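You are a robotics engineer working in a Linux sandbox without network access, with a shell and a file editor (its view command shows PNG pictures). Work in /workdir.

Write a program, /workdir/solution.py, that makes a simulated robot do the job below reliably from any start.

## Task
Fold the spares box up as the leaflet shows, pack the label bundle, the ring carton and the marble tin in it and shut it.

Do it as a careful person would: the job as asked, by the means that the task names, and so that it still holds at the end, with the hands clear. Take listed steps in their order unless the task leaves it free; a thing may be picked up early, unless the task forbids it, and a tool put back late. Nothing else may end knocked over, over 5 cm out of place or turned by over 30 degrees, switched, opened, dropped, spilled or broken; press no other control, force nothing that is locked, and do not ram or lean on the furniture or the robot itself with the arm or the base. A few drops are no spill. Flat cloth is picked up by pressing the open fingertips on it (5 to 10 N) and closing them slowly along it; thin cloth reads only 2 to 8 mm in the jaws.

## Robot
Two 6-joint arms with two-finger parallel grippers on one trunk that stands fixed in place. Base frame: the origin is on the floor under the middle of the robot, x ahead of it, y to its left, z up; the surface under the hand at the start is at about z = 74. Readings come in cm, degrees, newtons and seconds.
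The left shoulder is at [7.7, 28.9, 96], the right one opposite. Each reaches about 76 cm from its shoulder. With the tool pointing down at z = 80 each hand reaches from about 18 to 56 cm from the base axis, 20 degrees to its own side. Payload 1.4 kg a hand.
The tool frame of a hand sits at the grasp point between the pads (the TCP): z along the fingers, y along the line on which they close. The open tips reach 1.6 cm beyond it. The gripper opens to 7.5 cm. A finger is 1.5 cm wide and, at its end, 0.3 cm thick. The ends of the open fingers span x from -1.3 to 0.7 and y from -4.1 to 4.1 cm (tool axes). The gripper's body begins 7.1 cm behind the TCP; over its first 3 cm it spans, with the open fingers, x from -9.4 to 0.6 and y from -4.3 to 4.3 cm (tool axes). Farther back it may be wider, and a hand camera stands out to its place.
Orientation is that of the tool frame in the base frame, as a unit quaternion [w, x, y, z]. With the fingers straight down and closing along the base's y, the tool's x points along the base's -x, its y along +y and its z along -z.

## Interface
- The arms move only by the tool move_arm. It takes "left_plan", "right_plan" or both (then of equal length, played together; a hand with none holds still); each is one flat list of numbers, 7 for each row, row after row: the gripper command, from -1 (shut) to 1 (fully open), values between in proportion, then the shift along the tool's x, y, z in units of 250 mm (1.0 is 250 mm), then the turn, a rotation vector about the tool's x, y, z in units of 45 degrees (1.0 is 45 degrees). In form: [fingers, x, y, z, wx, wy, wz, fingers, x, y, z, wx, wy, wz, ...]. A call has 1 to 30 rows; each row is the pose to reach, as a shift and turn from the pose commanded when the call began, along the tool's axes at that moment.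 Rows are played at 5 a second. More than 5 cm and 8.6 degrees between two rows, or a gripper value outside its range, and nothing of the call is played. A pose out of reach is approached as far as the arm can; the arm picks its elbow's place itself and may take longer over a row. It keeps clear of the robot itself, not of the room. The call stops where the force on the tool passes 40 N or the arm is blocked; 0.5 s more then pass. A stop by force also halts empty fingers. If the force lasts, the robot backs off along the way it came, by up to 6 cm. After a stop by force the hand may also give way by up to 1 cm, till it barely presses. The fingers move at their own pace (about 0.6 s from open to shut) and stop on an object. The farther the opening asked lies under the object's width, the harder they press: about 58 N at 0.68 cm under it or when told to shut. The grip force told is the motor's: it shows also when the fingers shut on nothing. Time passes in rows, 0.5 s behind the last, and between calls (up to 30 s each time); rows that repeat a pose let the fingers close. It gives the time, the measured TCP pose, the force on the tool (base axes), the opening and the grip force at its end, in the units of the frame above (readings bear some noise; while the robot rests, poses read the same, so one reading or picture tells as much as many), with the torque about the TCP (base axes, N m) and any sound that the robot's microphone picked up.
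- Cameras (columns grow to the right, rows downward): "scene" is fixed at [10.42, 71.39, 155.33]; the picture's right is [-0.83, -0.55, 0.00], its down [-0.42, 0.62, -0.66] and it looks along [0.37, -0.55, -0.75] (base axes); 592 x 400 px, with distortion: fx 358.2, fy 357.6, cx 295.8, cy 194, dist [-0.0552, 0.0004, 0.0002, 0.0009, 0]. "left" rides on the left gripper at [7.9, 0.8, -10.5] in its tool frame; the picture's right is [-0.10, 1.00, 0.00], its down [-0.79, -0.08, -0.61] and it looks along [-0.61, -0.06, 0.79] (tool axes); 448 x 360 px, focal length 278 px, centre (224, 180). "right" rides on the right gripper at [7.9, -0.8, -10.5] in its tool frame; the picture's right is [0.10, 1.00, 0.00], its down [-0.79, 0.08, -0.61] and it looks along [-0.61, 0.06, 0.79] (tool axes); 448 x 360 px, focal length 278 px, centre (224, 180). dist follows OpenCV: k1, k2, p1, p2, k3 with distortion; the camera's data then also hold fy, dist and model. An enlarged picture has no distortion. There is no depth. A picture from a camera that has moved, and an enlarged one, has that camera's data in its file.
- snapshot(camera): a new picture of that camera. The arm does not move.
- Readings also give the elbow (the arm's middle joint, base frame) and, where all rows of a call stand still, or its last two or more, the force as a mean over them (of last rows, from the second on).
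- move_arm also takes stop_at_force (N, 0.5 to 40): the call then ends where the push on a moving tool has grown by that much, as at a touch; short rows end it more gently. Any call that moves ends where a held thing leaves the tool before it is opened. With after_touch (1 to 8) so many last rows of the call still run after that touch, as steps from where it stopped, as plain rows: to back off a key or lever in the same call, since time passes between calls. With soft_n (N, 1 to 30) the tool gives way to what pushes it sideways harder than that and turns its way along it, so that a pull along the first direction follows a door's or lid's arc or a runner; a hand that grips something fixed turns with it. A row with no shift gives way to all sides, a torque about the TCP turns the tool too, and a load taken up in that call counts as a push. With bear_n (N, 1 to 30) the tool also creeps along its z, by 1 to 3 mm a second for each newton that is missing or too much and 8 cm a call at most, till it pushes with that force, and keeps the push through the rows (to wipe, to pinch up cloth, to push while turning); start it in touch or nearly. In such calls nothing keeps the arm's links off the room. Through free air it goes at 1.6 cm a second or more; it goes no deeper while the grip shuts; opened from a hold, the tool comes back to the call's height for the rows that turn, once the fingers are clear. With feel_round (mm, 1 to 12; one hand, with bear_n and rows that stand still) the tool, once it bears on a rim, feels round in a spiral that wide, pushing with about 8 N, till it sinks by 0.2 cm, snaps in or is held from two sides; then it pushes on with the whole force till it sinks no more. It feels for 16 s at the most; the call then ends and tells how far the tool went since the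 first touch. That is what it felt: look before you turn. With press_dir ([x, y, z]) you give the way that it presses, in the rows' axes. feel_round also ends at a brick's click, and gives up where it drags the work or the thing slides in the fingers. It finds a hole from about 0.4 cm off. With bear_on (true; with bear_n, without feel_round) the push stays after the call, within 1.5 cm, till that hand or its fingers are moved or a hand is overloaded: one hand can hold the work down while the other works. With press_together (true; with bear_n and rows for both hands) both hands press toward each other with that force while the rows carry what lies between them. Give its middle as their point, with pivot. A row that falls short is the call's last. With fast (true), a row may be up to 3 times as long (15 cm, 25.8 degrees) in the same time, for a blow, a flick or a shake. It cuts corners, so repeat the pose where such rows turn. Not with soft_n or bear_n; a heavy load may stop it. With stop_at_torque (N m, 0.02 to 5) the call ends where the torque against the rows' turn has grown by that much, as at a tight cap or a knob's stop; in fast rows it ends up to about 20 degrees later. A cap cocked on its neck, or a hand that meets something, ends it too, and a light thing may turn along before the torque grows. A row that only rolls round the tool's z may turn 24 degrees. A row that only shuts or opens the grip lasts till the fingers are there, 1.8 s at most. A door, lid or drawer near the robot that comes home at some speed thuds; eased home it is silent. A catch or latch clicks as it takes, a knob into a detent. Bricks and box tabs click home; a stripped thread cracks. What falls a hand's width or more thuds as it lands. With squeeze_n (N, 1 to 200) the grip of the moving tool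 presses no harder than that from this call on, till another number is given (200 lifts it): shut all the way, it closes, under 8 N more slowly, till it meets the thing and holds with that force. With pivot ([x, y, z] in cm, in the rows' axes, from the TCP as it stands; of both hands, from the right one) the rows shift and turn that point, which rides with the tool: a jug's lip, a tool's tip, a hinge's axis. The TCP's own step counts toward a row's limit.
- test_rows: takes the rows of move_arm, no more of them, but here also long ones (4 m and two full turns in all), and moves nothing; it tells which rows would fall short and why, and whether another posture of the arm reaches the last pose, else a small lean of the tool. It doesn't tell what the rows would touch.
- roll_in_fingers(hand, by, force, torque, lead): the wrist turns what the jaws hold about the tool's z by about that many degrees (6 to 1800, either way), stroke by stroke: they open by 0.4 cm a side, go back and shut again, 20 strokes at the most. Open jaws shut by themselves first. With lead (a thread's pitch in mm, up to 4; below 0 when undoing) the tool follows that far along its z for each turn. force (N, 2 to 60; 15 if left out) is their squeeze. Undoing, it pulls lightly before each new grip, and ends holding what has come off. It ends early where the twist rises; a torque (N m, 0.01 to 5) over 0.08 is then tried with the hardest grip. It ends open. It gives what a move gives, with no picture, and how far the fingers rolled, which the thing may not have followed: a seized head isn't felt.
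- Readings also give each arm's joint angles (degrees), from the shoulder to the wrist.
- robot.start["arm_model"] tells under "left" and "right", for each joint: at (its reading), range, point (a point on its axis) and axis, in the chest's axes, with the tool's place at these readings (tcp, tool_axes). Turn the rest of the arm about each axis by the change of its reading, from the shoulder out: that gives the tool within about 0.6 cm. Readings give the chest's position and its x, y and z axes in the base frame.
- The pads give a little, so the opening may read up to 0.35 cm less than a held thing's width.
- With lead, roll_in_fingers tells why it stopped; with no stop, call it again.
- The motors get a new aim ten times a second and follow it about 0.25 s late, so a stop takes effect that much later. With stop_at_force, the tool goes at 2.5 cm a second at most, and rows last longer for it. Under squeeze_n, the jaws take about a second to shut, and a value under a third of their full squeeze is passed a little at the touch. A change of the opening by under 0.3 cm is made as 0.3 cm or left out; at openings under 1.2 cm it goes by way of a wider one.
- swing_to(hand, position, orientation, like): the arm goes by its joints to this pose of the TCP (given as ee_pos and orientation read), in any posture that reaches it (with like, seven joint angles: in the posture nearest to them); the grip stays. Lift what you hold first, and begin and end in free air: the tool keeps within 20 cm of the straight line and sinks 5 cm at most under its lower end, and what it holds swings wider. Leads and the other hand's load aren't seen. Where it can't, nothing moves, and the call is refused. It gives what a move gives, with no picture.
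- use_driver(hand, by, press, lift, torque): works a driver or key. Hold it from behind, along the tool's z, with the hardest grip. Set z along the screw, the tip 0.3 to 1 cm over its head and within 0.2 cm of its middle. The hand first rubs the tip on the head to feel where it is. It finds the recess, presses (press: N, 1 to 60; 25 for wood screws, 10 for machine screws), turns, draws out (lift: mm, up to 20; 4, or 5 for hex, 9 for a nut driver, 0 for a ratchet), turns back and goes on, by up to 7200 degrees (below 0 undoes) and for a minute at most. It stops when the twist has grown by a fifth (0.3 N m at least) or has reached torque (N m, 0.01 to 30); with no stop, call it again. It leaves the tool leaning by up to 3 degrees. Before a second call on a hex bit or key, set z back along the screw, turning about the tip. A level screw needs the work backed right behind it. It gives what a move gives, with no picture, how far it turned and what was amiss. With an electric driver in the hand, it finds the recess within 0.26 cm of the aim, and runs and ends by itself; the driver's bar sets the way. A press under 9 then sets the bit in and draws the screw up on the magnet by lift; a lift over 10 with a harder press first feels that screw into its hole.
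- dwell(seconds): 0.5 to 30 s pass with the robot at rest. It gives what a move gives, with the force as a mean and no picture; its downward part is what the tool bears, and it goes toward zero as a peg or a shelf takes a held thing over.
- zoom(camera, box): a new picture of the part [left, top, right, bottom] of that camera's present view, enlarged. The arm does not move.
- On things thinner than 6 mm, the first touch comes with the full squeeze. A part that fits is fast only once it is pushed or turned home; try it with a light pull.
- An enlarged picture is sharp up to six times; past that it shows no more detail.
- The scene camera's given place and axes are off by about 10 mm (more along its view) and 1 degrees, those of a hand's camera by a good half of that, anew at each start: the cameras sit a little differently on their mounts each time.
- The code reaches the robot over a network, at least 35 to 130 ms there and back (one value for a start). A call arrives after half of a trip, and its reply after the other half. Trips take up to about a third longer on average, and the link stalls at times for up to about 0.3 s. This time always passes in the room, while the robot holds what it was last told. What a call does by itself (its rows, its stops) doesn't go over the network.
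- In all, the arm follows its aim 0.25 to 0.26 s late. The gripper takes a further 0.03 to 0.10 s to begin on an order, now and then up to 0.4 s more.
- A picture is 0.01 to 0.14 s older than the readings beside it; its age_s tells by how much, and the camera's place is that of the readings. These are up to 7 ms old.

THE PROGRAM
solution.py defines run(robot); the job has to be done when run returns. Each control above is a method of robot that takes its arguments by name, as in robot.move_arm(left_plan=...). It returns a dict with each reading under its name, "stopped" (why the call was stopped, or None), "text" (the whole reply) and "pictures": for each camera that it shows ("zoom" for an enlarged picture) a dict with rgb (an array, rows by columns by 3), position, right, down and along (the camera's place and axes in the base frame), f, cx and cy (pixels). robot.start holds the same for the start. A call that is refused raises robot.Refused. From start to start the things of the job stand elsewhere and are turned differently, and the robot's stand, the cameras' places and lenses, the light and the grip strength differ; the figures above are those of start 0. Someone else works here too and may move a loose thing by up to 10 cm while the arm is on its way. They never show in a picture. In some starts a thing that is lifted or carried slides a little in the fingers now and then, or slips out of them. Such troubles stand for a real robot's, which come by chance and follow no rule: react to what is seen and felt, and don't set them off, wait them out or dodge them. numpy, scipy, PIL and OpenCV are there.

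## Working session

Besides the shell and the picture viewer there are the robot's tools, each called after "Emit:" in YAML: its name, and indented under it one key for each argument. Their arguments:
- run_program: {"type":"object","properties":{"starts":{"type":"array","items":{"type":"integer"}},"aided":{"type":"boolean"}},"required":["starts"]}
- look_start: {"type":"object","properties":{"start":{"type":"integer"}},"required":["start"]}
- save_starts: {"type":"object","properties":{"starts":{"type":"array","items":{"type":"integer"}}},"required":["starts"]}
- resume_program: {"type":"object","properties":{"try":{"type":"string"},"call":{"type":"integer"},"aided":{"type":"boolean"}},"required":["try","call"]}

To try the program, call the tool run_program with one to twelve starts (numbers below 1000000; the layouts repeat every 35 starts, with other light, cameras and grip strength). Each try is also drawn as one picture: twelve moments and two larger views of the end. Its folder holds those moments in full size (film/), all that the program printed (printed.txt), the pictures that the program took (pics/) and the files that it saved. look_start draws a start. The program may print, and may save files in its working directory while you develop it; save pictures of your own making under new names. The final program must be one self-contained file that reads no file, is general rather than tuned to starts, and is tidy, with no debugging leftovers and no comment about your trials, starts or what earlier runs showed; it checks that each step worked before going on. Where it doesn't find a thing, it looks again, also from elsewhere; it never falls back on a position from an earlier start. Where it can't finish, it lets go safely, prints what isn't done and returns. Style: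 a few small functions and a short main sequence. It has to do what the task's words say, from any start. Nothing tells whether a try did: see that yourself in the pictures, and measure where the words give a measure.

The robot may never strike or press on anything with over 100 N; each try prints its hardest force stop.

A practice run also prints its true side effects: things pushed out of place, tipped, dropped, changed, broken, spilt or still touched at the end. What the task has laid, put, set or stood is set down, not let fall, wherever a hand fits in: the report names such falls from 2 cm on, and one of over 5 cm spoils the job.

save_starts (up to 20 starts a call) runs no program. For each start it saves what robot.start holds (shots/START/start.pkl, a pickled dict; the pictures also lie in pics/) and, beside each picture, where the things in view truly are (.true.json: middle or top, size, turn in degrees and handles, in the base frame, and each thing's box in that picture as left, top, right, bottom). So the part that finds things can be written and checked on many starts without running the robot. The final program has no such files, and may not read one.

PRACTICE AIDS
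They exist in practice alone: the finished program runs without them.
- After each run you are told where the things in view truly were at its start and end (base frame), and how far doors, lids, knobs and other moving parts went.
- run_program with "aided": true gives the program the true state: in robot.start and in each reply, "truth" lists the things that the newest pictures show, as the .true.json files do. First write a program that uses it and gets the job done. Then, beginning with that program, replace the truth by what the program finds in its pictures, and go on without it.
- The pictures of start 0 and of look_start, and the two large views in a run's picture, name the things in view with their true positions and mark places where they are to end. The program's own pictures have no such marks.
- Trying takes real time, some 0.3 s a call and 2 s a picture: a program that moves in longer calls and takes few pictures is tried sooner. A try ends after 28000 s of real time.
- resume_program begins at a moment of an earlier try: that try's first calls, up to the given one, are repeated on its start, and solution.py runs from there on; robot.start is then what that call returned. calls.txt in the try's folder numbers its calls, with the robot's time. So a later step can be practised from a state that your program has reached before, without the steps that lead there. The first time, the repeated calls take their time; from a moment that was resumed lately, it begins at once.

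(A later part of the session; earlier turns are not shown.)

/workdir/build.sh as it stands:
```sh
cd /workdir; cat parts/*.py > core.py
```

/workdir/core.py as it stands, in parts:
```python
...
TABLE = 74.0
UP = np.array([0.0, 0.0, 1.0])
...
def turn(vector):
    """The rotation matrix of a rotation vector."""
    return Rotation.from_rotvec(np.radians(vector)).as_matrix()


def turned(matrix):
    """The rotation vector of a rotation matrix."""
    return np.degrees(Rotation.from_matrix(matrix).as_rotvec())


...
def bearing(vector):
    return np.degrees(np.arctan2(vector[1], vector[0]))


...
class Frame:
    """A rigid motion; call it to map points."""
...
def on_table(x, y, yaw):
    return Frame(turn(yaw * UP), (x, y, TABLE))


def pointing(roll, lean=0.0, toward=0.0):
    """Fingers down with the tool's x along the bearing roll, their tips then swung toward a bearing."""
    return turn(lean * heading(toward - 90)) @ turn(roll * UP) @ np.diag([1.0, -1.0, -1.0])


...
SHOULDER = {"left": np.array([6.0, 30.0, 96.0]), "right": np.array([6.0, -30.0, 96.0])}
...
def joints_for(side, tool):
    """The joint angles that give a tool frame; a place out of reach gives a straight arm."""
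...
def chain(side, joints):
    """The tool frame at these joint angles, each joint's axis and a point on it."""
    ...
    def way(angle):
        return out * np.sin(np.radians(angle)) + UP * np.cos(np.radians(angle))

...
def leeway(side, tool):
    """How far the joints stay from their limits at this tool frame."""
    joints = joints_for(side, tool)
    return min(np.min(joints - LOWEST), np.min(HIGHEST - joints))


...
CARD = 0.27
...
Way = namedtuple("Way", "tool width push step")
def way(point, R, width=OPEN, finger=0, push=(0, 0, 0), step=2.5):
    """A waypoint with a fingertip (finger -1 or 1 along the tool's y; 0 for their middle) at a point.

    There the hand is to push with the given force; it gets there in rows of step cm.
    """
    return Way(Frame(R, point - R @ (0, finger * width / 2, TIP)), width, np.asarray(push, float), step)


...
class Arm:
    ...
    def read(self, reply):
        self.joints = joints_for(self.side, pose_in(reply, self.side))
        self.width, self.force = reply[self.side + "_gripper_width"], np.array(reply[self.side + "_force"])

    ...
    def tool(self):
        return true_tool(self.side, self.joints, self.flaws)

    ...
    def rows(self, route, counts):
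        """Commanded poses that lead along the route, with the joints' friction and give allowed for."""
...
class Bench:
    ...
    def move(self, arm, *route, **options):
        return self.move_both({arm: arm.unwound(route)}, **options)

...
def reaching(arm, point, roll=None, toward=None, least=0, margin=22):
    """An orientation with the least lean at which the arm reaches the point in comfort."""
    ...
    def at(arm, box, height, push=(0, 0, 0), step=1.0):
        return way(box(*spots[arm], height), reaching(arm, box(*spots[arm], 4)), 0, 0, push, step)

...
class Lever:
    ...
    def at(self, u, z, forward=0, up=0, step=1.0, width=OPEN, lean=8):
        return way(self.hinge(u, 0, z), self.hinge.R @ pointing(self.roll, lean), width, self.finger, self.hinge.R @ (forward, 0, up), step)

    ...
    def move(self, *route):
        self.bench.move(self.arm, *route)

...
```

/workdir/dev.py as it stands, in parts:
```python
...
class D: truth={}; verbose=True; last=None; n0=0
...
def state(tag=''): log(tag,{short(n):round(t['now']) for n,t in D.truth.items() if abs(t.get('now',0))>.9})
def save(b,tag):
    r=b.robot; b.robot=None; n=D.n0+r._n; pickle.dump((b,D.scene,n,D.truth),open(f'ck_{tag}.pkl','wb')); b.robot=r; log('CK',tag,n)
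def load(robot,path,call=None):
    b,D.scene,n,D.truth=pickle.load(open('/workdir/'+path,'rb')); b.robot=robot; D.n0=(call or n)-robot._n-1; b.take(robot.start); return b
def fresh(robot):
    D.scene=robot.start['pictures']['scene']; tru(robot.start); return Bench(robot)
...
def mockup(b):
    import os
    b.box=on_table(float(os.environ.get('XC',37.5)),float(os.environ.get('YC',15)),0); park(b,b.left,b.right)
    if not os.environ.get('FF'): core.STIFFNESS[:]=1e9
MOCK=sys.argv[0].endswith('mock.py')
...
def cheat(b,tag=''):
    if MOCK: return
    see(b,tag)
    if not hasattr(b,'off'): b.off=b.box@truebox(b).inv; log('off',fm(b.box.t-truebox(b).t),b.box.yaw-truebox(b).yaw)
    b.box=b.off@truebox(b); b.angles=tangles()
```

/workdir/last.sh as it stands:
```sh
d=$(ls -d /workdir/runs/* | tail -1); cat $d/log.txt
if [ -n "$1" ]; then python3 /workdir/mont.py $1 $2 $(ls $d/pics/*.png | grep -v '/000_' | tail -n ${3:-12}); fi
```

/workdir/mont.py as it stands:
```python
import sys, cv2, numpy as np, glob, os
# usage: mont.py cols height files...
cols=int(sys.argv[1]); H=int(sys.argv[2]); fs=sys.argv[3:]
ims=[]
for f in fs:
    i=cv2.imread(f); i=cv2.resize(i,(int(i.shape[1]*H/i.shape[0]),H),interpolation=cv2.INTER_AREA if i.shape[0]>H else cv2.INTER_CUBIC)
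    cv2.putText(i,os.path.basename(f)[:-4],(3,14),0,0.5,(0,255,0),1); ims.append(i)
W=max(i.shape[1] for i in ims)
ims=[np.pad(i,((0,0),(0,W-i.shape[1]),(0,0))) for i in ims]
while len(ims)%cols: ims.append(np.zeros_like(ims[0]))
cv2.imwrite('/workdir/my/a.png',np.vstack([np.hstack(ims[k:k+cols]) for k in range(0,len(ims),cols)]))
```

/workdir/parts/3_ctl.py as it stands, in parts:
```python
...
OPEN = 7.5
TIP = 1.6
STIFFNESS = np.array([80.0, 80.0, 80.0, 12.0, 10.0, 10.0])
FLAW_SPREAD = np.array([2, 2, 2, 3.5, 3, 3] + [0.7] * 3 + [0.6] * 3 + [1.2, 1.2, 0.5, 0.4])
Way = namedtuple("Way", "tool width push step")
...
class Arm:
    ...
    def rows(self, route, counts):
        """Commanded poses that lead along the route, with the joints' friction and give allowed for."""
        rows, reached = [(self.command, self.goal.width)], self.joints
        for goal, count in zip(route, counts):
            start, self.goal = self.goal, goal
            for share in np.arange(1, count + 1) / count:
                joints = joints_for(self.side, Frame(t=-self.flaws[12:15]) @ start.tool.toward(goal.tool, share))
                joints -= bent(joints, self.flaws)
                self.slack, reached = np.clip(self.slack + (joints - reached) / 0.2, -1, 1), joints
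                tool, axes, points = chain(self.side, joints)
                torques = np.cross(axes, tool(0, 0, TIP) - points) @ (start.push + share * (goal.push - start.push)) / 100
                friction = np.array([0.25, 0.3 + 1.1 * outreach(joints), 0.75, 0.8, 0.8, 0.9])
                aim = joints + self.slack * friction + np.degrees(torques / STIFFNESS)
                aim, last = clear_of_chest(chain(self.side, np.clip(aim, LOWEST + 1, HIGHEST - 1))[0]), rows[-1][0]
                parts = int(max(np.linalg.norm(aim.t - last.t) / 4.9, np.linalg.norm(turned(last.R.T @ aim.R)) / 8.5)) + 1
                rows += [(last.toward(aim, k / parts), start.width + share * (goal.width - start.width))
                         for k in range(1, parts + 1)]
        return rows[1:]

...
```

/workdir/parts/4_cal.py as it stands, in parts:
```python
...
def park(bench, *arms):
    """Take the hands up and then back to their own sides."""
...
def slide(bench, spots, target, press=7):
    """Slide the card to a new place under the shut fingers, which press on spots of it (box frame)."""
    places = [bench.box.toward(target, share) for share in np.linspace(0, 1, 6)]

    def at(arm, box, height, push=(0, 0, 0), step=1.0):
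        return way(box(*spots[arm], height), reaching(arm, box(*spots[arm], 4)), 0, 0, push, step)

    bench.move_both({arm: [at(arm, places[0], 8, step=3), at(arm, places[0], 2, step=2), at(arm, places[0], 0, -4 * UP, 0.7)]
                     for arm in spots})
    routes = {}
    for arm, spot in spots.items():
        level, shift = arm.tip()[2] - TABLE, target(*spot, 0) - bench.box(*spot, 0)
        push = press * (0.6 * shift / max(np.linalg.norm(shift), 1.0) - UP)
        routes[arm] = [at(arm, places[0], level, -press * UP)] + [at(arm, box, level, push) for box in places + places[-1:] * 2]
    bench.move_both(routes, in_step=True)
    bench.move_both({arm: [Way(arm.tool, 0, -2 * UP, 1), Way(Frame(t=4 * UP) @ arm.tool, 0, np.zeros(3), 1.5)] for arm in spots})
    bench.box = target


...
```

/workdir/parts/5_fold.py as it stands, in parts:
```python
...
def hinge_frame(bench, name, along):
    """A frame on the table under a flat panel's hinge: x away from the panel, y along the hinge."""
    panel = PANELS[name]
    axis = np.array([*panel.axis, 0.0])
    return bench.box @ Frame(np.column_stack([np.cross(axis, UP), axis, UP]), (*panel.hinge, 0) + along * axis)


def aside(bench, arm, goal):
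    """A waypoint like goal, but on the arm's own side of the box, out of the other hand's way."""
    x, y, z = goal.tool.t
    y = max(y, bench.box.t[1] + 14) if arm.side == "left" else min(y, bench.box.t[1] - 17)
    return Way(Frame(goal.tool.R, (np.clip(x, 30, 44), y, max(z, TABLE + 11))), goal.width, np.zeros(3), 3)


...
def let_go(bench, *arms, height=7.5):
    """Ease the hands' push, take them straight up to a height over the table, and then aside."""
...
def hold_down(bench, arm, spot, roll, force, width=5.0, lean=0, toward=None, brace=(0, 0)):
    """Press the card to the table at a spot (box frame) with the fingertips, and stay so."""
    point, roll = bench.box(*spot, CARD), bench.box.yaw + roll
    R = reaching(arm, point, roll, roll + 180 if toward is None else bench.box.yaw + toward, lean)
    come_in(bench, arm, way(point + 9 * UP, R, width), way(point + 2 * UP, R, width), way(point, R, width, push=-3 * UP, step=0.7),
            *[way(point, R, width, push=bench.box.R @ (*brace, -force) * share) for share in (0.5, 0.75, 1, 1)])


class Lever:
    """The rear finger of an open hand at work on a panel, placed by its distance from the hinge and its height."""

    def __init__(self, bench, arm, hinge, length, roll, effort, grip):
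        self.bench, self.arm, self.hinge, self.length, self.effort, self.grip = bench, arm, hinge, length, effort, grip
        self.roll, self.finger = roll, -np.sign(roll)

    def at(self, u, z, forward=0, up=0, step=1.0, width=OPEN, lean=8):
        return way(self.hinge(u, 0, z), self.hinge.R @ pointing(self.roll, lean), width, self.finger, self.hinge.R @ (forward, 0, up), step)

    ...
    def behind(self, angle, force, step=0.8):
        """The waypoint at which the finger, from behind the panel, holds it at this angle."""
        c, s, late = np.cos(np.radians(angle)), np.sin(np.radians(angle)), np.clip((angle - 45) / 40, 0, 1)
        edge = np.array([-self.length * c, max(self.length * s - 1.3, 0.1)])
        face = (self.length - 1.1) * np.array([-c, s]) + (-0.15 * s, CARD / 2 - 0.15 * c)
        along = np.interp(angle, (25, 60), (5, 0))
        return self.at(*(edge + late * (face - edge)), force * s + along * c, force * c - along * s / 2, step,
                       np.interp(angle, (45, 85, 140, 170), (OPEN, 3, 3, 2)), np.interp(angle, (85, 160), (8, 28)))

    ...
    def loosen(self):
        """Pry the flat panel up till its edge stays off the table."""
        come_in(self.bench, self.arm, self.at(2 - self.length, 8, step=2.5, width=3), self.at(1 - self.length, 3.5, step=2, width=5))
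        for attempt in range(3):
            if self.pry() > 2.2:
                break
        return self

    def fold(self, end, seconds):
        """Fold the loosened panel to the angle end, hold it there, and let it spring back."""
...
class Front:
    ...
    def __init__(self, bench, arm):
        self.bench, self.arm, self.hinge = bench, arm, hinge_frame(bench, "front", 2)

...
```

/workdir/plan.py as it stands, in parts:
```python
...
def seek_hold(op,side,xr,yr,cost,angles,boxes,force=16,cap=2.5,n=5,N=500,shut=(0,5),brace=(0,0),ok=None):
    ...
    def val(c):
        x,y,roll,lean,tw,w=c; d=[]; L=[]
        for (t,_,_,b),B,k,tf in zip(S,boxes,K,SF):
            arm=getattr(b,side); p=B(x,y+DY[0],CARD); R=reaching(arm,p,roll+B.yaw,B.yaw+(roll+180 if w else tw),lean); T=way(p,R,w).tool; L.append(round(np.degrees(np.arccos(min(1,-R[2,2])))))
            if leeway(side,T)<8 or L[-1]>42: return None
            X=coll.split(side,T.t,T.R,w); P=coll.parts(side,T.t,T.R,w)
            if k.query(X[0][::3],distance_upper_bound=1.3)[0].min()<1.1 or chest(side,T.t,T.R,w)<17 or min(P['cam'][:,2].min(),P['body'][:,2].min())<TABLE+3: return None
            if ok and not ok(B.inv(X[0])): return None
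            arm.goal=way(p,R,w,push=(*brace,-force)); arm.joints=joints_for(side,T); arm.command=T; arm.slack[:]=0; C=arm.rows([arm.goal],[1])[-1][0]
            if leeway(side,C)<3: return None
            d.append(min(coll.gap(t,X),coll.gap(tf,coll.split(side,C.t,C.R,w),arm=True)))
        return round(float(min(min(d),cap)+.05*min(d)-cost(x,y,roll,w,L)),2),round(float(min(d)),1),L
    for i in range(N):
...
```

```bash
cd /workdir && sed -i 's/np.interp(angle, (85, 160), (8, 28))/np.interp(angle, (85, 160), (8, 22))/' parts/5_fold.py && sed -i 's/Way(Frame(t=4 \* UP) @ arm.tool, 0, np.zeros(3), 1.5)/Way(Frame(t=8 * UP) @ arm.tool, 0, np.zeros(3), 2)/' parts/4_cal.py && cat > parts/6_lid.py <<'E'
def fold_lid_panel(bench, name):
    """Fold a wing or the flap right over onto the lid, so that it springs back to about square."""
    holding, along, roll, effort, grip = {
        ("wing", -1): (((7, 16), 160, 14, 0, 15, 50, (-2, 0)), 20.5, -90, 3.8, 8.5),
        ("wing", 1): (((-4, 16.5), 350, 14, 0, 12, 65, (2, 0)), -20.5, 90, 3.8, 8.5),
        "flap": (((-1.5, 19.5), 350, 18, 0, 30, 70, (0, 4)), -1, -90, 5.0, 10.0)}[name]
    hold_down(bench, bench.right, *holding)
    Lever(bench, bench.left, hinge_frame(bench, name, along), 4.45, roll, effort, grip).loosen().fold(174, 2)
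    let_go(bench, bench.left, bench.right)
E
cat > solution.py <<'E'
import sys; sys.path.insert(0,'/workdir')
from dev import *
@guard
def run(robot):
    if MOCK: b=fresh(robot); mockup(b); D.verbose=False
    else: b=load(robot,'runs/065_start17/ck_front.pkl',177); D.now=D.truth
    park(b,b.left)
    cheat(b)
    slide(b,{b.left:(0,24),b.right:(0,0)},on_table(37.2,4,0)); let_go(b,b.left,b.right)
    cheat(b); save(b,'shifted')
    for name in (('wing',-1),('wing',1),'flap'):
        fold_lid_panel(b,name); cheat(b); state()
    save(b,'wings')
E
sh build.sh; FF=1 python3 mock.py 17 | tail -20; tail -3 tmp/log.txt
```

```text
call 23 limit right 1.0 22 [ 33. -14.  85.] [  34.    4.  132.   33.   83. -117.]
call 24 hands -1.9 16 fp wrist
call 25 hands -1.8 0 cam fore
call 38 limit right 1.0 15 [33.  1. 85.] [  53.   21.  112.   33.   87. -117.]
call 39 limit right 1.0 0 [ 33. -14.  85.] [  31.    0.  138.   25.   79. -117.]
call 53 limit right 1.0 14 [36.  5. 85.] [  51.   22.  120.    8.   80. -117.]
start 17 calls 53
 {}
 {}
CK wings 53
```

```bash
cd /workdir && python3 - <<'E'
p='parts/5_fold.py'; s=open(p).read()
s=s.replace('''    return Way(Frame(goal.tool.R, (np.clip(x, 30, 44), y, max(z, TABLE + 11))), goal.width, np.zeros(3), 3)
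''','''    place = np.array([np.clip(x, 30, 44), y, max(z, TABLE + 11)])
    swing = bearing(place - SHOULDER[arm.side]) - bearing(goal.tool.t - SHOULDER[arm.side])
    return Way(Frame(turn(swing * UP) @ goal.tool.R, place), goal.width, np.zeros(3), 3)
''')
open(p,'w').write(s)
E
sh build.sh; FF=1 python3 mock.py 17 | tail -20; cat kin.py | head -40
```

```text
call 24 hands -2.0 6 cam wrist
call 25 hands -1.9 0 cam fore
start 17 calls 53
import numpy as np
from scipy.spatial.transform import Rotation as Rot
LIM=np.array([[-148,173],[-88,118],[2,175],[-88,88],[2,178],[-118,118]],float)
BASE={'left':np.array([6.,30.,96.]),'right':np.array([6.,-30.,96.])}
L1,L2,L3,BEND=26.4,25.22,7.39,13.76
def ik(h,p,R):
    """joint angles (deg) and the wrist points; None when out of reach"""
    W=np.asarray(p)-R@[4.43,0,16.63]-BASE[h]
    a=np.arctan2(W[1],W[0]); e=np.array([np.cos(a),np.sin(a),0]); s=np.array([-np.sin(a),np.cos(a),0])
    z=R[:,2]; side=np.degrees(np.arcsin(np.clip(z@s,-1,1)))
    pitch=np.arctan2(z@e,z[2])%(2*np.pi)
    d=np.array([np.sin(pitch),np.cos(pitch)])
    P=np.array([W@e-2.0,W[2]])-L3*d; D=np.linalg.norm(P)
    c=(D*D-L1*L1-L2*L2)/(2*L1*L2)
    if abs(c)>1: return None
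    el=np.arccos(c); q2=np.arctan2(P[0],P[1])-np.arctan2(L2*np.sin(el),L1+L2*np.cos(el))
    q3=np.degrees(el)+BEND; q2=np.degrees(q2); q4=np.degrees(pitch)-q2-q3
    n=e*np.cos(pitch)-np.array([0,0,1])*np.sin(pitch)
    roll=np.degrees(np.arctan2(np.cross(n,R[:,0])@z,n@R[:,0]))
    sg=-1 if h=='left' else 1
    return np.array([sg*np.degrees(a),q2,q3,q4,90+sg*side*-1 if False else 90-sg*side,sg*roll])
def margin(h,p,R):
    q=ik(h,p,R)
    if q is None: return -99
    m=np.minimum(q-LIM[:,0],LIM[:,1]-q); m[2]=min(m[2],q[2]-BEND-8)
    return m.min()
if __name__=='__main__':
    import pickle
    np.set_printoptions(precision=1,suppress=True)
    for h,p,pose,q in pickle.load(open('runs/005_start19/pics.pkl','rb')):
        if pose: print(h,ik(h,*pose),q)

def fk(h,q):
    """TCP position, rotation, and joint axes/points"""
    sg=-1 if h=='left' else 1
    a,q2,q3,q4,side,roll=np.radians([sg*q[0],q[1],q[2],q[3],sg*(90-q[4]),sg*q[5]])
    e=np.array([np.cos(a),np.sin(a),0]); s=np.array([-np.sin(a),np.cos(a),0]); u=np.array([0,0,1.])
    d=lambda t: e*np.sin(t)+u*np.cos(t)
    p2=BASE[h]+2*e; p3=p2+L1*d(q2); p4=p3+L2*d(q2+q3-np.radians(BEND)); pit=q2+q3+q4; W=p4+L3*d(pit)
    n=d(pit+np.pi/2); z=d(pit)*np.cos(side)+s*np.sin(side)
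```

```bash
cd /workdir && python3 - <<'E'
p='parts/6_lid.py'; s=open(p).read()
s=s.replace('''    hold_down(bench, bench.right, *holding)
    Lever(bench, bench.left, hinge_frame(bench, name, along), 4.45, roll, effort, grip).loosen().fold(174, 2)
''','''    lever = Lever(bench, bench.left, hinge_frame(bench, name, along), 4.45, roll, effort, grip)
    bench.move(bench.left, lever.at(-3, 10, step=3, width=3))
    hold_down(bench, bench.right, *holding)
    lever.loosen().fold(174, 2)
''')
open(p,'w').write(s)
E
sh build.sh; FF=1 python3 mock.py 17 | tail -20
```

```text
start 17 calls 56
```

Emit:
resume_program:
  try: "runs/065_start17"
  call: 177
  aided: true

```text
start 17: the program ran to its end; ended at 427 s after 10 calls; force stops 0; side effects: sp box lid is still touched; picture: runs/070_start17/film.png
truly, at the start (base frame, cm): spares box middle [37.7, 15.2, 74.1], turned -9.0 degrees; label bundle middle [38.2, -11.5, 74.9], turned -142.0 degrees; spares box inside top [37.8, 15.3, 74.3], turned -9.0 degrees; ring carton middle [27.7, -28.0, 75.0], turned -120.0 degrees; marble tin middle [27.5, -10.7, 75.0], turned -42.0 degrees; spares box back wall middle [39.4, 25.6, 74.1], turned to 0.0 degrees (shut 90.0, open 0.0); spares box left side middle [25.1, 17.2, 74.1], turned to 0.0 degrees (shut 90.0, open 0.0); spares box front wall middle [36.1, 4.7, 74.1], turned to -0.0 degrees (shut 90.0, open 0.0); spares box left back ear middle [26.7, 27.5, 74.1], turned to 0.0 degrees (shut 90.0, open 0.0); spares box wall top middle [35.6, 1.8, 74.1], turned to -0.0 degrees (shut 90.0, open 0.0); spares box right side middle [50.4, 13.2, 74.1], turned to 0.0 degrees (shut 90.0, open 0.0); spares box left front ear middle [23.4, 6.8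, 74.1], turned to -0.0 degrees (shut 90.0, open 0.0); spares box inner wall middle [35.1, -1.1, 74.1], turned to 0.0 degrees (shut 90.0, open 0.0); spares box right back ear middle [52.0, 23.6, 74.1], turned to 0.0 degrees (shut 90.0, open 0.0); spares box right front ear middle [48.7, 2.8, 74.1], turned to -0.0 degrees (shut 90.0, open 0.0); spares box lid middle [40.9, 35.6, 74.1], turned to 0.0 degrees (shut 90.0, open 0.0)
truly, at the end (base frame, cm): spares box middle [38.5, 6.4, 74.2], turned 1.0 degrees; label bundle middle [38.2, -11.5, 74.9], turned -142.0 degrees; spares box inside top [38.5, 6.5, 74.3], turned 1.0 degrees; ring carton middle [27.7, -28.0, 75.0], turned -120.0 degrees; marble tin middle [27.5, -10.7, 75.0], turned -42.0 degrees; spares box right back ear middle [45.7, 14.3, 76.8], turned to 84.4 degrees (shut 90.0, open 0.0); spares box back wall middle [38.4, 16.9, 74.2], turned to -0.0 degrees (shut 90.0, open 0.0); spares box lid middle [38.2, 27.0, 74.1], turned to 0.0 degrees (shut 90.0, open 0.0); spares box right lid wing middle [49.9, 27.5, 74.2], turned to 0.1 degrees (shut 90.0, open 0.0); spares box left lid wing middle [26.5, 27.1, 74.2], turned to 0.1 degrees (shut 90.0, open 0.0); spares box left back ear middle [31.1, 14.2, 76.8], turned to 82.0 degrees (shut 90.0, open 0.0); spares box right side middle [48.7, 6.5, 76.8], turned to 89.2 degrees (shut 90.0, open 0.0); spares box lid flap middle [38.1, 36.6, 74.2], turned to 0.1 degrees (shut 90.0, open 0.0); spares box left side middle [28.3, 6.2, 76.8], turned to 89.2 degrees (shut 90.0, open 0.0); spares box inner wall middle [38.6, -0.9, 76.8], turned to 89.1 degrees (shut 90.0, open 0.0); spares box wall top middle [38.6, -1.2, 79.5], turned to 90.1 degrees (shut 90.0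, open 0.0)
truly, parts that move: spares box back wall turns from 90 (shut) to 0 (open) degrees: 0 at the start, 0 to 0 on the way, -0 at the end; spares box left side turns from 90 (shut) to 0 (open) degrees: 0 at the start, 0 to 89.2 on the way, 89.2 at the end; spares box front wall turns from 90 (shut) to 0 (open) degrees: -0 at the start, -0 to 89.5 on the way, 89.5 at the end; spares box left back ear turns from 90 (shut) to 0 (open) degrees: 0 at the start, 0 to 82.1 on the way, 82 at the end; spares box wall top turns from 90 (shut) to 0 (open) degrees: -0 at the start, -0 to 90.1 on the way, 90.1 at the end; spares box right side turns from 90 (shut) to 0 (open) degrees: 0 at the start, 0 to 89.2 on the way, 89.2 at the end; spares box left front ear turns from 90 (shut) to 0 (open) degrees: -0 at the start, -0 to -0 on the way, -0 at the end; spares box inner wall turns from 90 (shut) to 0 (open) degrees: 0 at the start, 0 to 89.1 on the way, 89.1 at the end
```

```bash
cd /workdir && ./last.sh 3 300 6
```

```text
177 park l -6.6,25.2,16.8 e-0.1,-0.0,-0.2 F-0,-1,-2 w7.3 [38.5,14.4 2] lbe=82
see  
179 slide l -0.6,24.1,-0.1 e-0.6,0.1,-0.1 F-1,-0,6 w0.0 r -0.6,-0.6,0.2 e-0.6,-0.6,0.2 F1,1,12 w0.0 iw=89 fw=90 wt=90 ls=89 rs=89 rbe=84
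180 slide l -0.5,13.0,-0.0 e0.1,-1.2,0.1 F0,2,4 w0.0 r -1.0,-10.7,-0.0 e0.1,-0.9,-0.3 F-2,-1,8 w0.0 [38.3,6.1 1] 
181 slide l -0.1,12.8,7.9 e0.4,-0.2,-0.1 F0,0,-2 w0.0 r -1.0,-10.9,8.1 e0.1,-0.2,0.1 F-0,0,-3 w0.0 [38.3,6.0 1] 
182 let_go l 0.4,22.5,9.3 e-0.2,-0.1,-0.1 F0,0,-2 w0.0 r 0.1,-17.5,9.3 e-0.1,-0.4,-0.1 F4,2,0 w0.0 
see  
CK shifted 183
184 fold_lid_ l -11.2,20.6,10.2 e-0.0,0.1,-0.1 F2,0,0 w3.0 
STUCK stopped in row 5 (right hand): the arm was blocked (hand on something outside); the commanded pose is now the measured one []
run:12 fold_lid_panel:900 hold_down:692 come_in:675 move:493 mb:36 move_both:507 Stuck('stopped in row 5 (right hand): the arm was blocked (hand on something outside); the commanded pose is now the measured one')
```

```bash
cd /workdir && cat > t8.py <<'E'
import pickle,sys
from core import *
np.set_printoptions(precision=2,suppress=True,linewidth=200)
b=pickle.load(open('runs/070_start17/ck_shifted.pkl','rb'))[0]; print(b.box.t)
def off(arm,w):
    a=arm.rows([w._replace(push=np.zeros(3))],[1])[-1][0]; c=arm.rows([w],[1])[-1][0]
    return np.round(c.t-a.t,1), round(np.linalg.norm(c.t-a.t),1), round(np.linalg.norm(turned(a.R.T@c.R)),1), np.round(joints_for(arm.side,c)-joints_for(arm.side,a),1),np.round(joints_for(arm.side,a)),round(np.degrees(np.arccos(-w.tool.R[2,2])))
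def hd(arm,spot,roll,force,width=5.0,lean=0,toward=None,brace=(0,0)):
    point, roll = b.box(*spot, CARD), b.box.yaw + roll
    R = reaching(arm, point, roll, roll + 180 if toward is None else b.box.yaw + toward, lean)
    print('hold',*off(arm,way(point,R,width,push=b.box.R@(*brace,-force))))
for h in (((7, 16), 160, 14, 0, 15, 50, (-2, 0)),((-4, 16.5), 350, 14, 0, 12, 65, (2, 0)),((-1.5, 19.5), 350, 18, 0, 30, 70, (0, 4))): hd(b.right,*h)
E
python3 t8.py; cat runs/070_start17/calls.txt | tail -4
```

```text
[37.83  5.44 74.  ]
hold [ -6.5  -7.1 -10.7] 14.4 21.4 [ 0.7  6.5  4.1 10.7 -1.1 -2.1] [50. 74. 47. 22.  1. 73.] 36
hold [-2.1 -5.4 -7.2] 9.3 12.9 [-0.7  5.6  3.   4.   1.6  0.8] [  66.   73.   44.   48.    0. -102.] 15
hold [ -6.   -7.1 -10.9] 14.3 20.2 [0.9 7.3 3.9 8.  5.3 1.4] [  64.   68.   60.   22.    4. -104.] 30
184 415.3 s zoom
185 418.3 s move_arm
186 424.9 s move_arm
187 427.0 s move_arm
```

```bash
cd /workdir && python3 - <<'E'
p='plan.py'; s=open(p).read()
s=s.replace("            if leeway(side,C)<3: return None\n","            if leeway(side,C)<3: return None\n            L[-1]=round(np.linalg.norm(C.t-T.t),1)\n")
open(p,'w').write(s)
p='parts/5_fold.py'; s=open(p).read()
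s=s.replace("def __init__(self, bench, arm, hinge, length, roll, effort, grip):","def __init__(self, bench, arm, hinge, length, roll, effort, grip, slant=0):")
s=s.replace("self.roll, self.finger = roll, -np.sign(roll)","self.roll, self.slant, self.finger = roll, turn((slant, 0, 0)), -np.sign(roll)")
s=s.replace("return way(self.hinge(u, 0, z), self.hinge.R @ pointing(self.roll, lean), width,","R = self.hinge.R @ self.slant @ pointing(self.roll, lean)\n        return way(self.hinge(u, 0, z), R, width,")
open(p,'w').write(s)
E
sh build.sh; cat > t9.py <<'E'
from plan import *
boxes=[on_table(37,1,0),on_table(37.5,5,0)]
A={('side',-1):90,('side',1):90,'front':90,'top':90,'inner':90,**{('ear',s,e):86 for s in(-1,1) for e in (-1,1)}}
k=int(os.environ['K'])
if k==0:
    for al in (21,23):
        op=lambda b:Lever(b,b.left,hinge_frame(b,('wing',-1),al),4.45,-90,3.6,8).loosen().fold(172,1)
        seek_hold(op,'right',(-3,8),(14,19),lambda x,y,r,w,L:0.4*max(max(L),9)+0.1*abs(y-21),[A],boxes,13,N=700,shut=(0,),n=3,brace=(0,2))
else:
    for al in (-3,0):
        op=lambda b:Lever(b,b.left,hinge_frame(b,'flap',al),4.45,-90,5,10).loosen().fold(172,1)
        seek_hold(op,'right',(-7,2),(17,21),lambda x,y,r,w,L:0.4*max(max(L),9)+0.15*abs(x-al)-0.25*(y-19),[{**A,('wing',-1):100,('wing',1):100}],boxes,15,N=700,shut=(0,),n=3,brace=(0,4))
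E
for k in 0 1; do (K=$k python3 t9.py > tmp/o$k.txt 2>&1 &) ; done; sleep 55; cat tmp/o[01].txt | sed 's/np.float64//g'
```

```text
leeway [13, 13] chest [17.8, 18.2]
   (-1.51, 3.9, [(6.6), (7.0)]) xy,roll,lean,toward,w (6, 15, 190, 35, 70, 0)
   (-1.53, 3.4, [(5.7), (6.2)]) xy,roll,lean,toward,w (0, 15, 220, 40, 90, 0)
   (-1.53, 2.4, [(5.8), (6.3)]) xy,roll,lean,toward,w (1, 16, 230, 40, 90, 0)
leeway [12, 14] chest [17.8, 18.2]
   (-1.15, 3.0, [(6.3), (6.8)]) xy,roll,lean,toward,w (-1, 19, 200, 40, 90, 0)
   (-1.16, 2.7, [(7.0), (7.5)]) xy,roll,lean,toward,w (1, 19, 190, 40, 80, 0)
   (-1.18, 2.5, [(7.0), (7.5)]) xy,roll,lean,toward,w (0, 19, 190, 40, 80, 0)
leeway [43, 41] chest [23.5, 24.0]
   (-0.74, 2.5, [(7.8), (8.5)]) xy,roll,lean,toward,w (-3, 20, 150, 35, 80, 0)
   (-0.89, 2.4, [(8.5), (9.2)]) xy,roll,lean,toward,w (-3, 20, 140, 35, 70, 0)
   (-0.93, 3.4, [(8.0), (8.7)]) xy,roll,lean,toward,w (-3, 19, 150, 35, 70, 0)
leeway [41, 39] chest [26.5, 27.0]
   (-1.12, 2.5, [(8.3), (8.8)]) xy,roll,lean,toward,w (-1, 19, 290, 40, 50, 0)
   (-1.13, 3.1, [(8.5), (9.1)]) xy,roll,lean,toward,w (-1, 19, 350, 40, 100, 0)
   (-1.16, 2.8, [(8.1), (8.7)]) xy,roll,lean,toward,w (-3, 20, 280, 40, 60, 0)
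```

```bash
cd /workdir && cat >> t8.py <<'E'
b.box=on_table(37.5,5,0)
for h in (((-1, 19), 350, 15, 0, 40, 100, (0, 4)),((-3, 20), 150, 15, 0, 35, 80, (0, 4)),((-3, 20), 150, 15, 0, 20, 80, (0, 4)),((6,15),190,13,0,35,70,(0,2))): hd(b.right,*h)
E
python3 t8.py | tail -4; grep -n "def fresh" -A3 dev.py; grep -n "L\[-1\]" plan.py
```

```text
hold [-4.4 -5.9 -9. ] 11.6 16.5 [ 0.9  6.   3.1  6.7 -1.1  1.5] [  57.   66.   66.   17.   27. -104.] 40
hold [-3.3 -5.7 -9.3] 11.4 15.7 [ 0.8  6.   3.1  6.1 -5.  -1.3] [55. 70. 60. 18. 15. 92.] 35
hold [-3.  -5.2 -8.8] 10.6 14.1 [ 0.8  6.   3.1  4.4 -4.6 -1. ] [55. 74. 47. 32. 12. 92.] 29
hold [-3.8 -4.8 -8.3] 10.3 14.3 [ 0.5  5.5  3.   5.7 -3.5 -1.4] [47. 75. 47. 23. 15. 45.] 38
71:def fresh(robot):
72-    D.scene=robot.start['pictures']['scene']; tru(robot.start); return Bench(robot)
73-def truebox(b):
74-    t=D.truth['spares box']; return on_table(*t['centre'][:2],t['yaw'])
36:            if leeway(side,T)<8 or L[-1]>40: break
51:            if leeway(side,T)<8 or L[-1]>42: return None
57:            L[-1]=round(np.linalg.norm(C.t-T.t),1)
```

```bash
cd /workdir && python3 - <<'E'
p='parts/3_ctl.py'; s=open(p).read()
s=s.replace('''                aim = joints + self.slack * friction + np.degrees(torques / STIFFNESS)
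''','''                give = np.degrees(torques / STIFFNESS)
                give *= MOST_GIVE / max(MOST_GIVE, np.linalg.norm(chain(self.side, joints + give)[0].t - tool.t))
                aim = joints + self.slack * friction + give
''').replace("TIP = 1.6\n","TIP = 1.6\nMOST_GIVE = 11.0\n")
open(p,'w').write(s)
E
cat > parts/6_lid.py <<'E'
def fold_lid_panel(bench, name):
    """Fold a wing or the flap right over onto the lid, so that it springs back to about square."""
    left, right = bench.left, bench.right
    holder, holding, arm, along, *working = {
        ("wing", -1): (left, ((7, 20), 265, 17, 0, 22, 260, (-4, 0)), right, 20, -90, 3.8, 9, 20),
        ("wing", 1): (right, ((-4, 17.5), 350, 16, 0, 15, 65, (3, 1)), left, -19.7, 90, 3.8, 9),
        "flap": (right, ((-3, 19.5), 150, 16, 0, 35, 80, (0, 4)), left, -3, -90, 5.0, 10.0)}[name]
    lever = Lever(bench, arm, hinge_frame(bench, name, along), 4.45, *working)
    if arm is left:
        bench.move(left, lever.at(-3, 10, step=3, width=3))
    hold_down(bench, holder, *holding)
    lever.loosen().fold(174, 2)
    let_go(bench, left, right)
E
sed -i 's/on_table(37.2,4,0)/on_table(36.7,1.5,0)/' solution.py
sh build.sh; FF=1 python3 mock.py 17 | tail -20; tail -3 tmp/log.txt
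```

```text
start 17 calls 55
 {}
 {}
CK wings 55
```

Emit:
resume_program:
  try: "runs/065_start17"
  call: 177
  aided: true

```text
start 17: the program ran to its end; ended at 427 s after 9 calls; force stops 0; side effects: sp box lid is still touched; picture: runs/071_start17/film.png
truly, at the start (base frame, cm): spares box middle [37.7, 15.2, 74.1], turned -9.0 degrees; label bundle middle [38.2, -11.5, 74.9], turned -142.0 degrees; spares box inside top [37.8, 15.3, 74.3], turned -9.0 degrees; ring carton middle [27.7, -28.0, 75.0], turned -120.0 degrees; marble tin middle [27.5, -10.7, 75.0], turned -42.0 degrees; spares box back wall middle [39.4, 25.6, 74.1], turned to 0.0 degrees (shut 90.0, open 0.0); spares box left side middle [25.1, 17.2, 74.1], turned to 0.0 degrees (shut 90.0, open 0.0); spares box front wall middle [36.1, 4.7, 74.1], turned to -0.0 degrees (shut 90.0, open 0.0); spares box left back ear middle [26.7, 27.5, 74.1], turned to 0.0 degrees (shut 90.0, open 0.0); spares box wall top middle [35.6, 1.8, 74.1], turned to -0.0 degrees (shut 90.0, open 0.0); spares box right side middle [50.4, 13.2, 74.1], turned to 0.0 degrees (shut 90.0, open 0.0); spares box left front ear middle [23.4, 6.8, 74.1], turned to -0.0 degrees (shut 90.0, open 0.0); spares box inner wall middle [35.1, -1.1, 74.1], turned to 0.0 degrees (shut 90.0, open 0.0); spares box right back ear middle [52.0, 23.6, 74.1], turned to 0.0 degrees (shut 90.0, open 0.0); spares box right front ear middle [48.7, 2.8, 74.1], turned to -0.0 degrees (shut 90.0, open 0.0); spares box lid middle [40.9, 35.6, 74.1], turned to 0.0 degrees (shut 90.0, open 0.0)
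truly, at the end (base frame, cm): spares box middle [37.7, 4.0, 74.2], turned 0.0 degrees; label bundle middle [38.2, -11.5, 74.9], turned -142.0 degrees; spares box inside top [37.7, 4.2, 74.3], turned 0.0 degrees; ring carton middle [27.7, -28.0, 75.0], turned -120.0 degrees; marble tin middle [27.5, -10.7, 75.0], turned -42.0 degrees; spares box right lid wing middle [49.4, 25.0, 74.1], turned to 0.1 degrees (shut 90.0, open 0.0); spares box left lid wing middle [25.9, 24.9, 74.2], turned to 0.1 degrees (shut 90.0, open 0.0); spares box lid middle [37.6, 24.6, 74.1], turned to 0.0 degrees (shut 90.0, open 0.0); spares box left back ear middle [30.4, 11.9, 76.8], turned to 82.0 degrees (shut 90.0, open 0.0); spares box lid flap middle [37.6, 34.2, 74.2], turned to 0.1 degrees (shut 90.0, open 0.0); spares box back wall middle [37.7, 14.6, 74.1], turned to -0.0 degrees (shut 90.0, open 0.0); spares box right back ear middle [44.9, 11.9, 76.8], turned to 84.4 degrees (shut 90.0, open 0.0); spares box left side middle [27.5, 4.0, 76.8], turned to 89.2 degrees (shut 90.0, open 0.0); spares box right side middle [47.9, 4.0, 76.8], turned to 89.2 degrees (shut 90.0, open 0.0); spares box inner wall middle [37.7, -3.2, 76.8], turned to 89.1 degrees (shut 90.0, open 0.0); spares box wall top middle [37.7, -3.6, 79.5], turned to 90.1 degrees (shut 90.0, open 0.0)
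truly, parts that move: spares box back wall turns from 90 (shut) to 0 (open) degrees: 0 at the start, 0 to 0 on the way, -0 at the end; spares box left side turns from 90 (shut) to 0 (open) degrees: 0 at the start, 0 to 89.2 on the way, 89.2 at the end; spares box front wall turns from 90 (shut) to 0 (open) degrees: -0 at the start, -0 to 89.5 on the way, 89.5 at the end; spares box left back ear turns from 90 (shut) to 0 (open) degrees: 0 at the start, 0 to 82.1 on the way, 82 at the end; spares box wall top turns from 90 (shut) to 0 (open) degrees: -0 at the start, -0 to 90.1 on the way, 90.1 at the end; spares box right side turns from 90 (shut) to 0 (open) degrees: 0 at the start, 0 to 89.2 on the way, 89.2 at the end; spares box left front ear turns from 90 (shut) to 0 (open) degrees: -0 at the start, -0 to -0 on the way, -0 at the end; spares box inner wall turns from 90 (shut) to 0 (open) degrees: 0 at the start, 0 to 89.1 on the way, 89.1 at the end
```

```bash
cd /workdir && ./last.sh 3 300 6
```

```text
177 park l -6.5,25.2,16.8 e-0.1,-0.0,-0.2 F-0,-1,-2 w7.3 [38.5,14.4 2] lbe=82
see  
179 slide l -0.6,24.0,-0.1 e-0.6,-0.0,-0.1 F-1,-0,6 w0.0 r -0.6,-0.6,0.2 e-0.6,-0.6,0.2 F1,1,12 w0.0 [38.5,14.3 2] iw=89 fw=90 wt=90 ls=89 rs=89 rbe=84
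180 slide l -1.1,10.4,-0.0 e0.1,-1.2,0.1 F-2,2,5 w0.0 r -1.7,-13.1,0.1 e-0.0,-0.8,-0.2 F3,5,6 w0.0 [37.7,4.0 0] 
181 slide l -0.7,10.2,7.9 e0.4,-0.3,-0.0 F0,-0,-2 w0.0 r -1.8,-13.4,8.1 e-0.1,-0.2,0.1 F-0,0,-3 w0.0 
182 let_go l 0.3,22.4,9.3 e-0.2,-0.1,-0.1 F0,0,-2 w0.0 r -0.1,-17.5,9.2 e-0.0,-0.4,-0.2 F4,1,-0 w0.0 
see  
CK shifted 183
184 come_in l 6.1,20.0,-0.2 e-0.9,0.0,-0.4 F3,-1,20 w0.0 
STUCK a pose was out of reach ['ched as far as the arm can: row 23 (row 23: the arm would meet the other arm; short by 3.9 cm and 7.0 degrees)']
model gap (np.float64(1.1303786830410982), 'fore', 'wrist') l 39.0,26.4,69.8 j5.9,56.7,96.1,45.3,-9.4,-77.3 r 26.4,23.8,84.0 j70.7,71.2,25.2,60.4,-0.8,-15.9
run:12 fold_lid_panel:907 loosen:756 come_in:678 move:496 mb:36 move_both:510 Stuck('a pose was out of reach')
```

```bash
cd /workdir && sed -i 's/(left, ((7, 20), 265, 17, 0, 22, 260, (-4, 0)), right, 20, -90, 3.8, 9, 20)/(left, ((7, 20.5), 265, 17, 0, 28, 262, (-4, 0)), right, 19.6, -90, 3.8, 9, 28)/' parts/6_lid.py && cat > solution.py <<'E'
import sys; sys.path.insert(0,'/workdir')
from dev import *
@guard
def run(robot):
    if MOCK: b=fresh(robot); mockup(b); D.verbose=False
    else: b=load(robot,'runs/071_start17/ck_shifted.pkl',184); D.now=D.truth
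    for name in (('wing',-1),('wing',1),'flap'):
        fold_lid_panel(b,name); cheat(b); state()
    save(b,'wings')
E
sh build.sh; for y in 1 4 6; do YC=$y GAP=2.2 FF=1 python3 mock.py 17 | tail -20; done; tail -4 runs/071_start17/calls.txt
```

```text
start 17 calls 50
start 17 calls 50
start 17 calls 50
183 415.9 s move_arm
184 415.9 s zoom
185 421.4 s move_arm
186 426.6 s move_arm
```

Emit:
resume_program:
  try: "runs/071_start17"
  call: 184
  aided: true

```text
start 17: the program ran to its end; ended at 551 s after 52 calls; force stops 0; side effects: none; picture: runs/072_start17/film.png
truly, at the start (base frame, cm): spares box middle [37.7, 15.2, 74.1], turned -9.0 degrees; label bundle middle [38.2, -11.5, 74.9], turned -142.0 degrees; spares box inside top [37.8, 15.3, 74.3], turned -9.0 degrees; ring carton middle [27.7, -28.0, 75.0], turned -120.0 degrees; marble tin middle [27.5, -10.7, 75.0], turned -42.0 degrees; spares box back wall middle [39.4, 25.6, 74.1], turned to 0.0 degrees (shut 90.0, open 0.0); spares box left side middle [25.1, 17.2, 74.1], turned to 0.0 degrees (shut 90.0, open 0.0); spares box front wall middle [36.1, 4.7, 74.1], turned to -0.0 degrees (shut 90.0, open 0.0); spares box left back ear middle [26.7, 27.5, 74.1], turned to 0.0 degrees (shut 90.0, open 0.0); spares box wall top middle [35.6, 1.8, 74.1], turned to -0.0 degrees (shut 90.0, open 0.0); spares box right side middle [50.4, 13.2, 74.1], turned to 0.0 degrees (shut 90.0, open 0.0); spares box left front ear middle [23.4, 6.8, 74.1], turned to -0.0 degrees (shut 90.0, open 0.0); spares box inner wall middle [35.1, -1.1, 74.1], turned to 0.0 degrees (shut 90.0, open 0.0); spares box right back ear middle [52.0, 23.6, 74.1], turned to 0.0 degrees (shut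 90.0, open 0.0); spares box right front ear middle [48.7, 2.8, 74.1], turned to -0.0 degrees (shut 90.0, open 0.0); spares box lid middle [40.9, 35.6, 74.1], turned to 0.0 degrees (shut 90.0, open 0.0)
truly, at the end (base frame, cm): spares box middle [37.9, 4.6, 74.2], turned 1.0 degrees; label bundle middle [38.2, -11.5, 74.9], turned -142.0 degrees; spares box inside top [37.9, 4.7, 74.3], turned 1.0 degrees; ring carton middle [27.7, -28.0, 75.0], turned -120.0 degrees; marble tin middle [27.5, -10.7, 75.0], turned -42.0 degrees; spares box lid flap middle [37.6, 32.2, 76.3], turned to 99.8 degrees (shut 90.0, open 0.0); spares box wall top middle [37.9, -3.1, 79.5], turned to 90.1 degrees (shut 90.0, open 0.0); spares box lid middle [37.6, 25.2, 74.1], turned to 0.0 degrees (shut 90.0, open 0.0); spares box front wall middle [38.0, -3.4, 76.8], turned to 89.5 degrees (shut 90.0, open 0.0); spares box inner wall middle [37.9, -2.7, 76.8], turned to 89.1 degrees (shut 90.0, open 0.0); spares box left lid wing middle [25.9, 25.4, 74.2], turned to 0.1 degrees (shut 90.0, open 0.0); spares box right lid wing middle [47.0, 25.6, 76.2], turned to 99.9 degrees (shut 90.0, open 0.0); spares box back wall middle [37.7, 15.1, 74.2], turned to -0.0 degrees (shut 90.0, open 0.0); spares box left side middle [27.7, 4.4, 76.8], turned to 89.2 degrees (shut 90.0, open 0.0); spares box left back ear middle [30.5, 12.4, 76.8], turned to 82.0 degrees (shut 90.0, open 0.0); spares box right back ear middle [45.0, 12.5, 76.8], turned to 84.4 degrees (shut 90.0, open 0.0)
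truly, parts that move: spares box back wall turns from 90 (shut) to 0 (open) degrees: 0 at the start, 0 to 0 on the way, -0 at the end; spares box left side turns from 90 (shut) to 0 (open) degrees: 0 at the start, 0 to 89.2 on the way, 89.2 at the end; spares box front wall turns from 90 (shut) to 0 (open) degrees: -0 at the start, -0 to 89.5 on the way, 89.5 at the end; spares box left back ear turns from 90 (shut) to 0 (open) degrees: 0 at the start, 0 to 82.1 on the way, 82 at the end; spares box wall top turns from 90 (shut) to 0 (open) degrees: -0 at the start, -0 to 90.1 on the way, 90.1 at the end; spares box right side turns from 90 (shut) to 0 (open) degrees: 0 at the start, 0 to 89.2 on the way, 89.2 at the end; spares box left front ear turns from 90 (shut) to 0 (open) degrees: -0 at the start, -0 to -0 on the way, -0 at the end; spares box inner wall turns from 90 (shut) to 0 (open) degrees: 0 at the start, 0 to 89.1 on the way, 89.1 at the end
```

```bash
cd /workdir && ./last.sh 3 300 6
```

```text
184 come_in l 6.5,20.5,-0.1 e-0.5,0.0,-0.4 F1,-0,20 w0.0 [37.7,4.0 0] wt=90 rbe=84 fw=90 iw=89 lbe=82 rs=89
185 come_in r -11.0,19.2,3.4 e-0.4,-0.2,-0.4 F-1,1,2 w5.0 ls=89
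186 pry r -11.7,18.8,0.7 e-0.2,-0.6,0.3 F0,-4,10 w7.5 
187 pry r -9.8,18.5,0.7 e0.4,-0.8,-0.0 F-10,-1,6 w7.5 
188 pry r -2.9,18.5,4.0 e6.7,-0.8,1.9 F2,3,-2 w7.5 
189 pry r 2.9,17.7,3.4 e5.9,-1.6,0.4 F-3,-5,1 w7.5 
190 pry r -0.4,15.2,0.8 e-2.4,-4.2,-4.2 F-2,-3,-1 w7.5 
191 pry r -8.7,19.4,1.4 e1.4,0.1,0.6 F4,6,1 w7.5 
192 fold r -3.9,19.4,4.9 e3.1,-0.1,1.3 F-2,0,-1 w3.0 
193 fold r -4.0,18.8,2.5 e0.6,-0.6,-0.6 F-0,0,1 w3.0 
194 fold r -4.0,19.5,1.1 e-0.1,0.1,0.2 F-1,-2,3 w2.2 
195 fold r -4.0,19.4,1.1 e-0.0,-0.0,0.1 F-0,-1,5 w2.2 
wait 
197 fold r -6.5,19.7,3.8 e0.0,0.2,0.1 F0,0,-2 w3.0 
198 let_go l 6.6,20.3,9.8 e0.2,-0.1,0.2 F0,-0,-1 w0.0 r -5.7,-16.5,9.8 e-0.1,0.1,0.1 F2,1,0 w3.0 
see  
 {'ls': 89, 'fw': 90, 'lbe': 82, 'wt': 90, 'rs': 89, 'lfe': 90, 'iw': 89, 'rbe': 84, 'rfe': 90}
200 fold_lid_ l 11.4,19.2,10.0 e0.2,-0.5,-0.2 F-4,1,0 w3.0 
202 come_in r -4.7,16.5,-0.1 e-0.7,-1.0,-0.4 F-5,-6,21 w0.0 
203 come_in l 10.3,19.8,3.4 e-0.4,0.1,-0.4 F1,-1,1 w5.0 
204 pry l 11.1,19.8,0.1 e-0.4,0.1,-0.4 F-2,-0,6 w7.5 
205 pry l 10.0,19.7,0.1 e-0.2,-0.0,0.0 F9,-1,2 w7.5 
206 pry l 9.9,19.7,0.9 e0.1,-0.0,-0.6 F13,-0,-3 w7.5 rlw=10
207 pry l 9.8,19.8,1.3 e0.4,0.1,-1.0 F12,1,-3 w7.5 [37.8,4.1 1] rlw=15
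208 pry l 9.3,19.8,2.4 e0.5,0.1,-0.7 F12,0,-2 w7.5 rlw=31
209 pry l 11.1,19.8,1.6 e-0.5,0.1,-0.1 F-5,0,2 w7.5 rlw=10
210 fold l 8.7,19.5,3.7 e0.3,-0.2,-0.0 F4,-0,1 w3.0 rlw=81
211 fold l 5.1,19.6,2.6 e-1.0,-0.1,-0.5 F-2,1,4 w3.0 rlw=141
212 fold l 4.7,19.7,0.9 e-0.7,0.0,-0.1 F0,1,6 w2.1 rlw=172
213 fold l 4.7,19.6,0.9 e-0.6,-0.1,-0.1 F4,-0,2 w2.1 
wait 
215 fold l 7.8,19.8,3.6 e-0.2,0.1,-0.1 F3,-1,-2 w2.9 rlw=101
216 let_go l 6.1,19.9,9.2 e-0.2,0.1,-0.3 F5,-0,-1 w2.9 r -4.4,-17.0,9.3 e-0.2,-0.1,-0.1 F3,2,0 w0.0 rlw=100
see  
 {'ls': 89, 'fw': 90, 'lbe': 82, 'wt': 90, 'rs': 89, 'lfe': 90, 'iw': 89, 'rbe': 84, 'rfe': 90, 'rlw': 100}
218 fold_lid_ l -3.0,29.4,10.2 e-0.0,-0.1,-0.1 F3,-1,-0 w2.9 
220 come_in r -3.7,19.2,-0.1 e-0.7,-0.3,-0.3 F-2,-9,19 w0.0 [37.9,4.5 1] 
221 come_in l -3.5,28.8,3.6 e-0.5,-0.1,-0.2 F-0,0,1 w5.0 
222 pry l -3.3,29.9,0.2 e-0.3,0.1,-0.3 F0,-1,6 w7.5 
223 pry l -3.1,28.7,0.2 e-0.1,0.3,-0.0 F-1,11,4 w7.5 
224 pry l -3.2,28.7,1.3 e-0.2,0.1,-0.3 F-1,10,-4 w7.5 lf=14
225 pry l -3.2,28.4,2.2 e-0.2,0.2,-0.3 F-1,11,-2 w7.5 lf=26
226 pry l -3.1,27.6,3.3 e-0.1,-0.0,0.1 F-0,9,0 w7.5 lf=43
227 pry l -2.6,30.2,2.0 e0.4,-0.2,-0.2 F-3,-1,2 w7.5 lf=18
228 fold l -3.3,26.8,3.4 e-0.3,-0.4,-0.3 F0,4,-3 w3.1 lf=91
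229 fold l -3.3,24.8,2.9 e-0.3,-0.1,-0.2 F-1,2,3 w3.0 lf=129
230 fold l -3.3,24.0,0.9 e-0.3,-0.2,-0.2 F1,0,6 w2.0 lf=172
231 fold l -3.3,24.1,0.9 e-0.3,-0.1,-0.1 F-1,-1,1 w2.0 
wait 
233 fold l -3.1,26.7,3.8 e-0.1,-0.0,0.0 F-0,1,-2 w2.9 lf=101
234 let_go l -3.2,26.9,9.2 e-0.2,0.2,-0.2 F0,0,-2 w2.9 r -3.5,-16.1,9.5 e-0.1,0.1,-0.2 F2,1,-1 w0.0 [37.9,4.6 1] lf=100
see  
 {'ls': 89, 'fw': 90, 'lbe': 82, 'wt': 90, 'rs': 89, 'lfe': 90, 'iw': 89, 'rbe': 84, 'rfe': 90, 'rlw': 100, 'lf': 100}
CK wings 235
```

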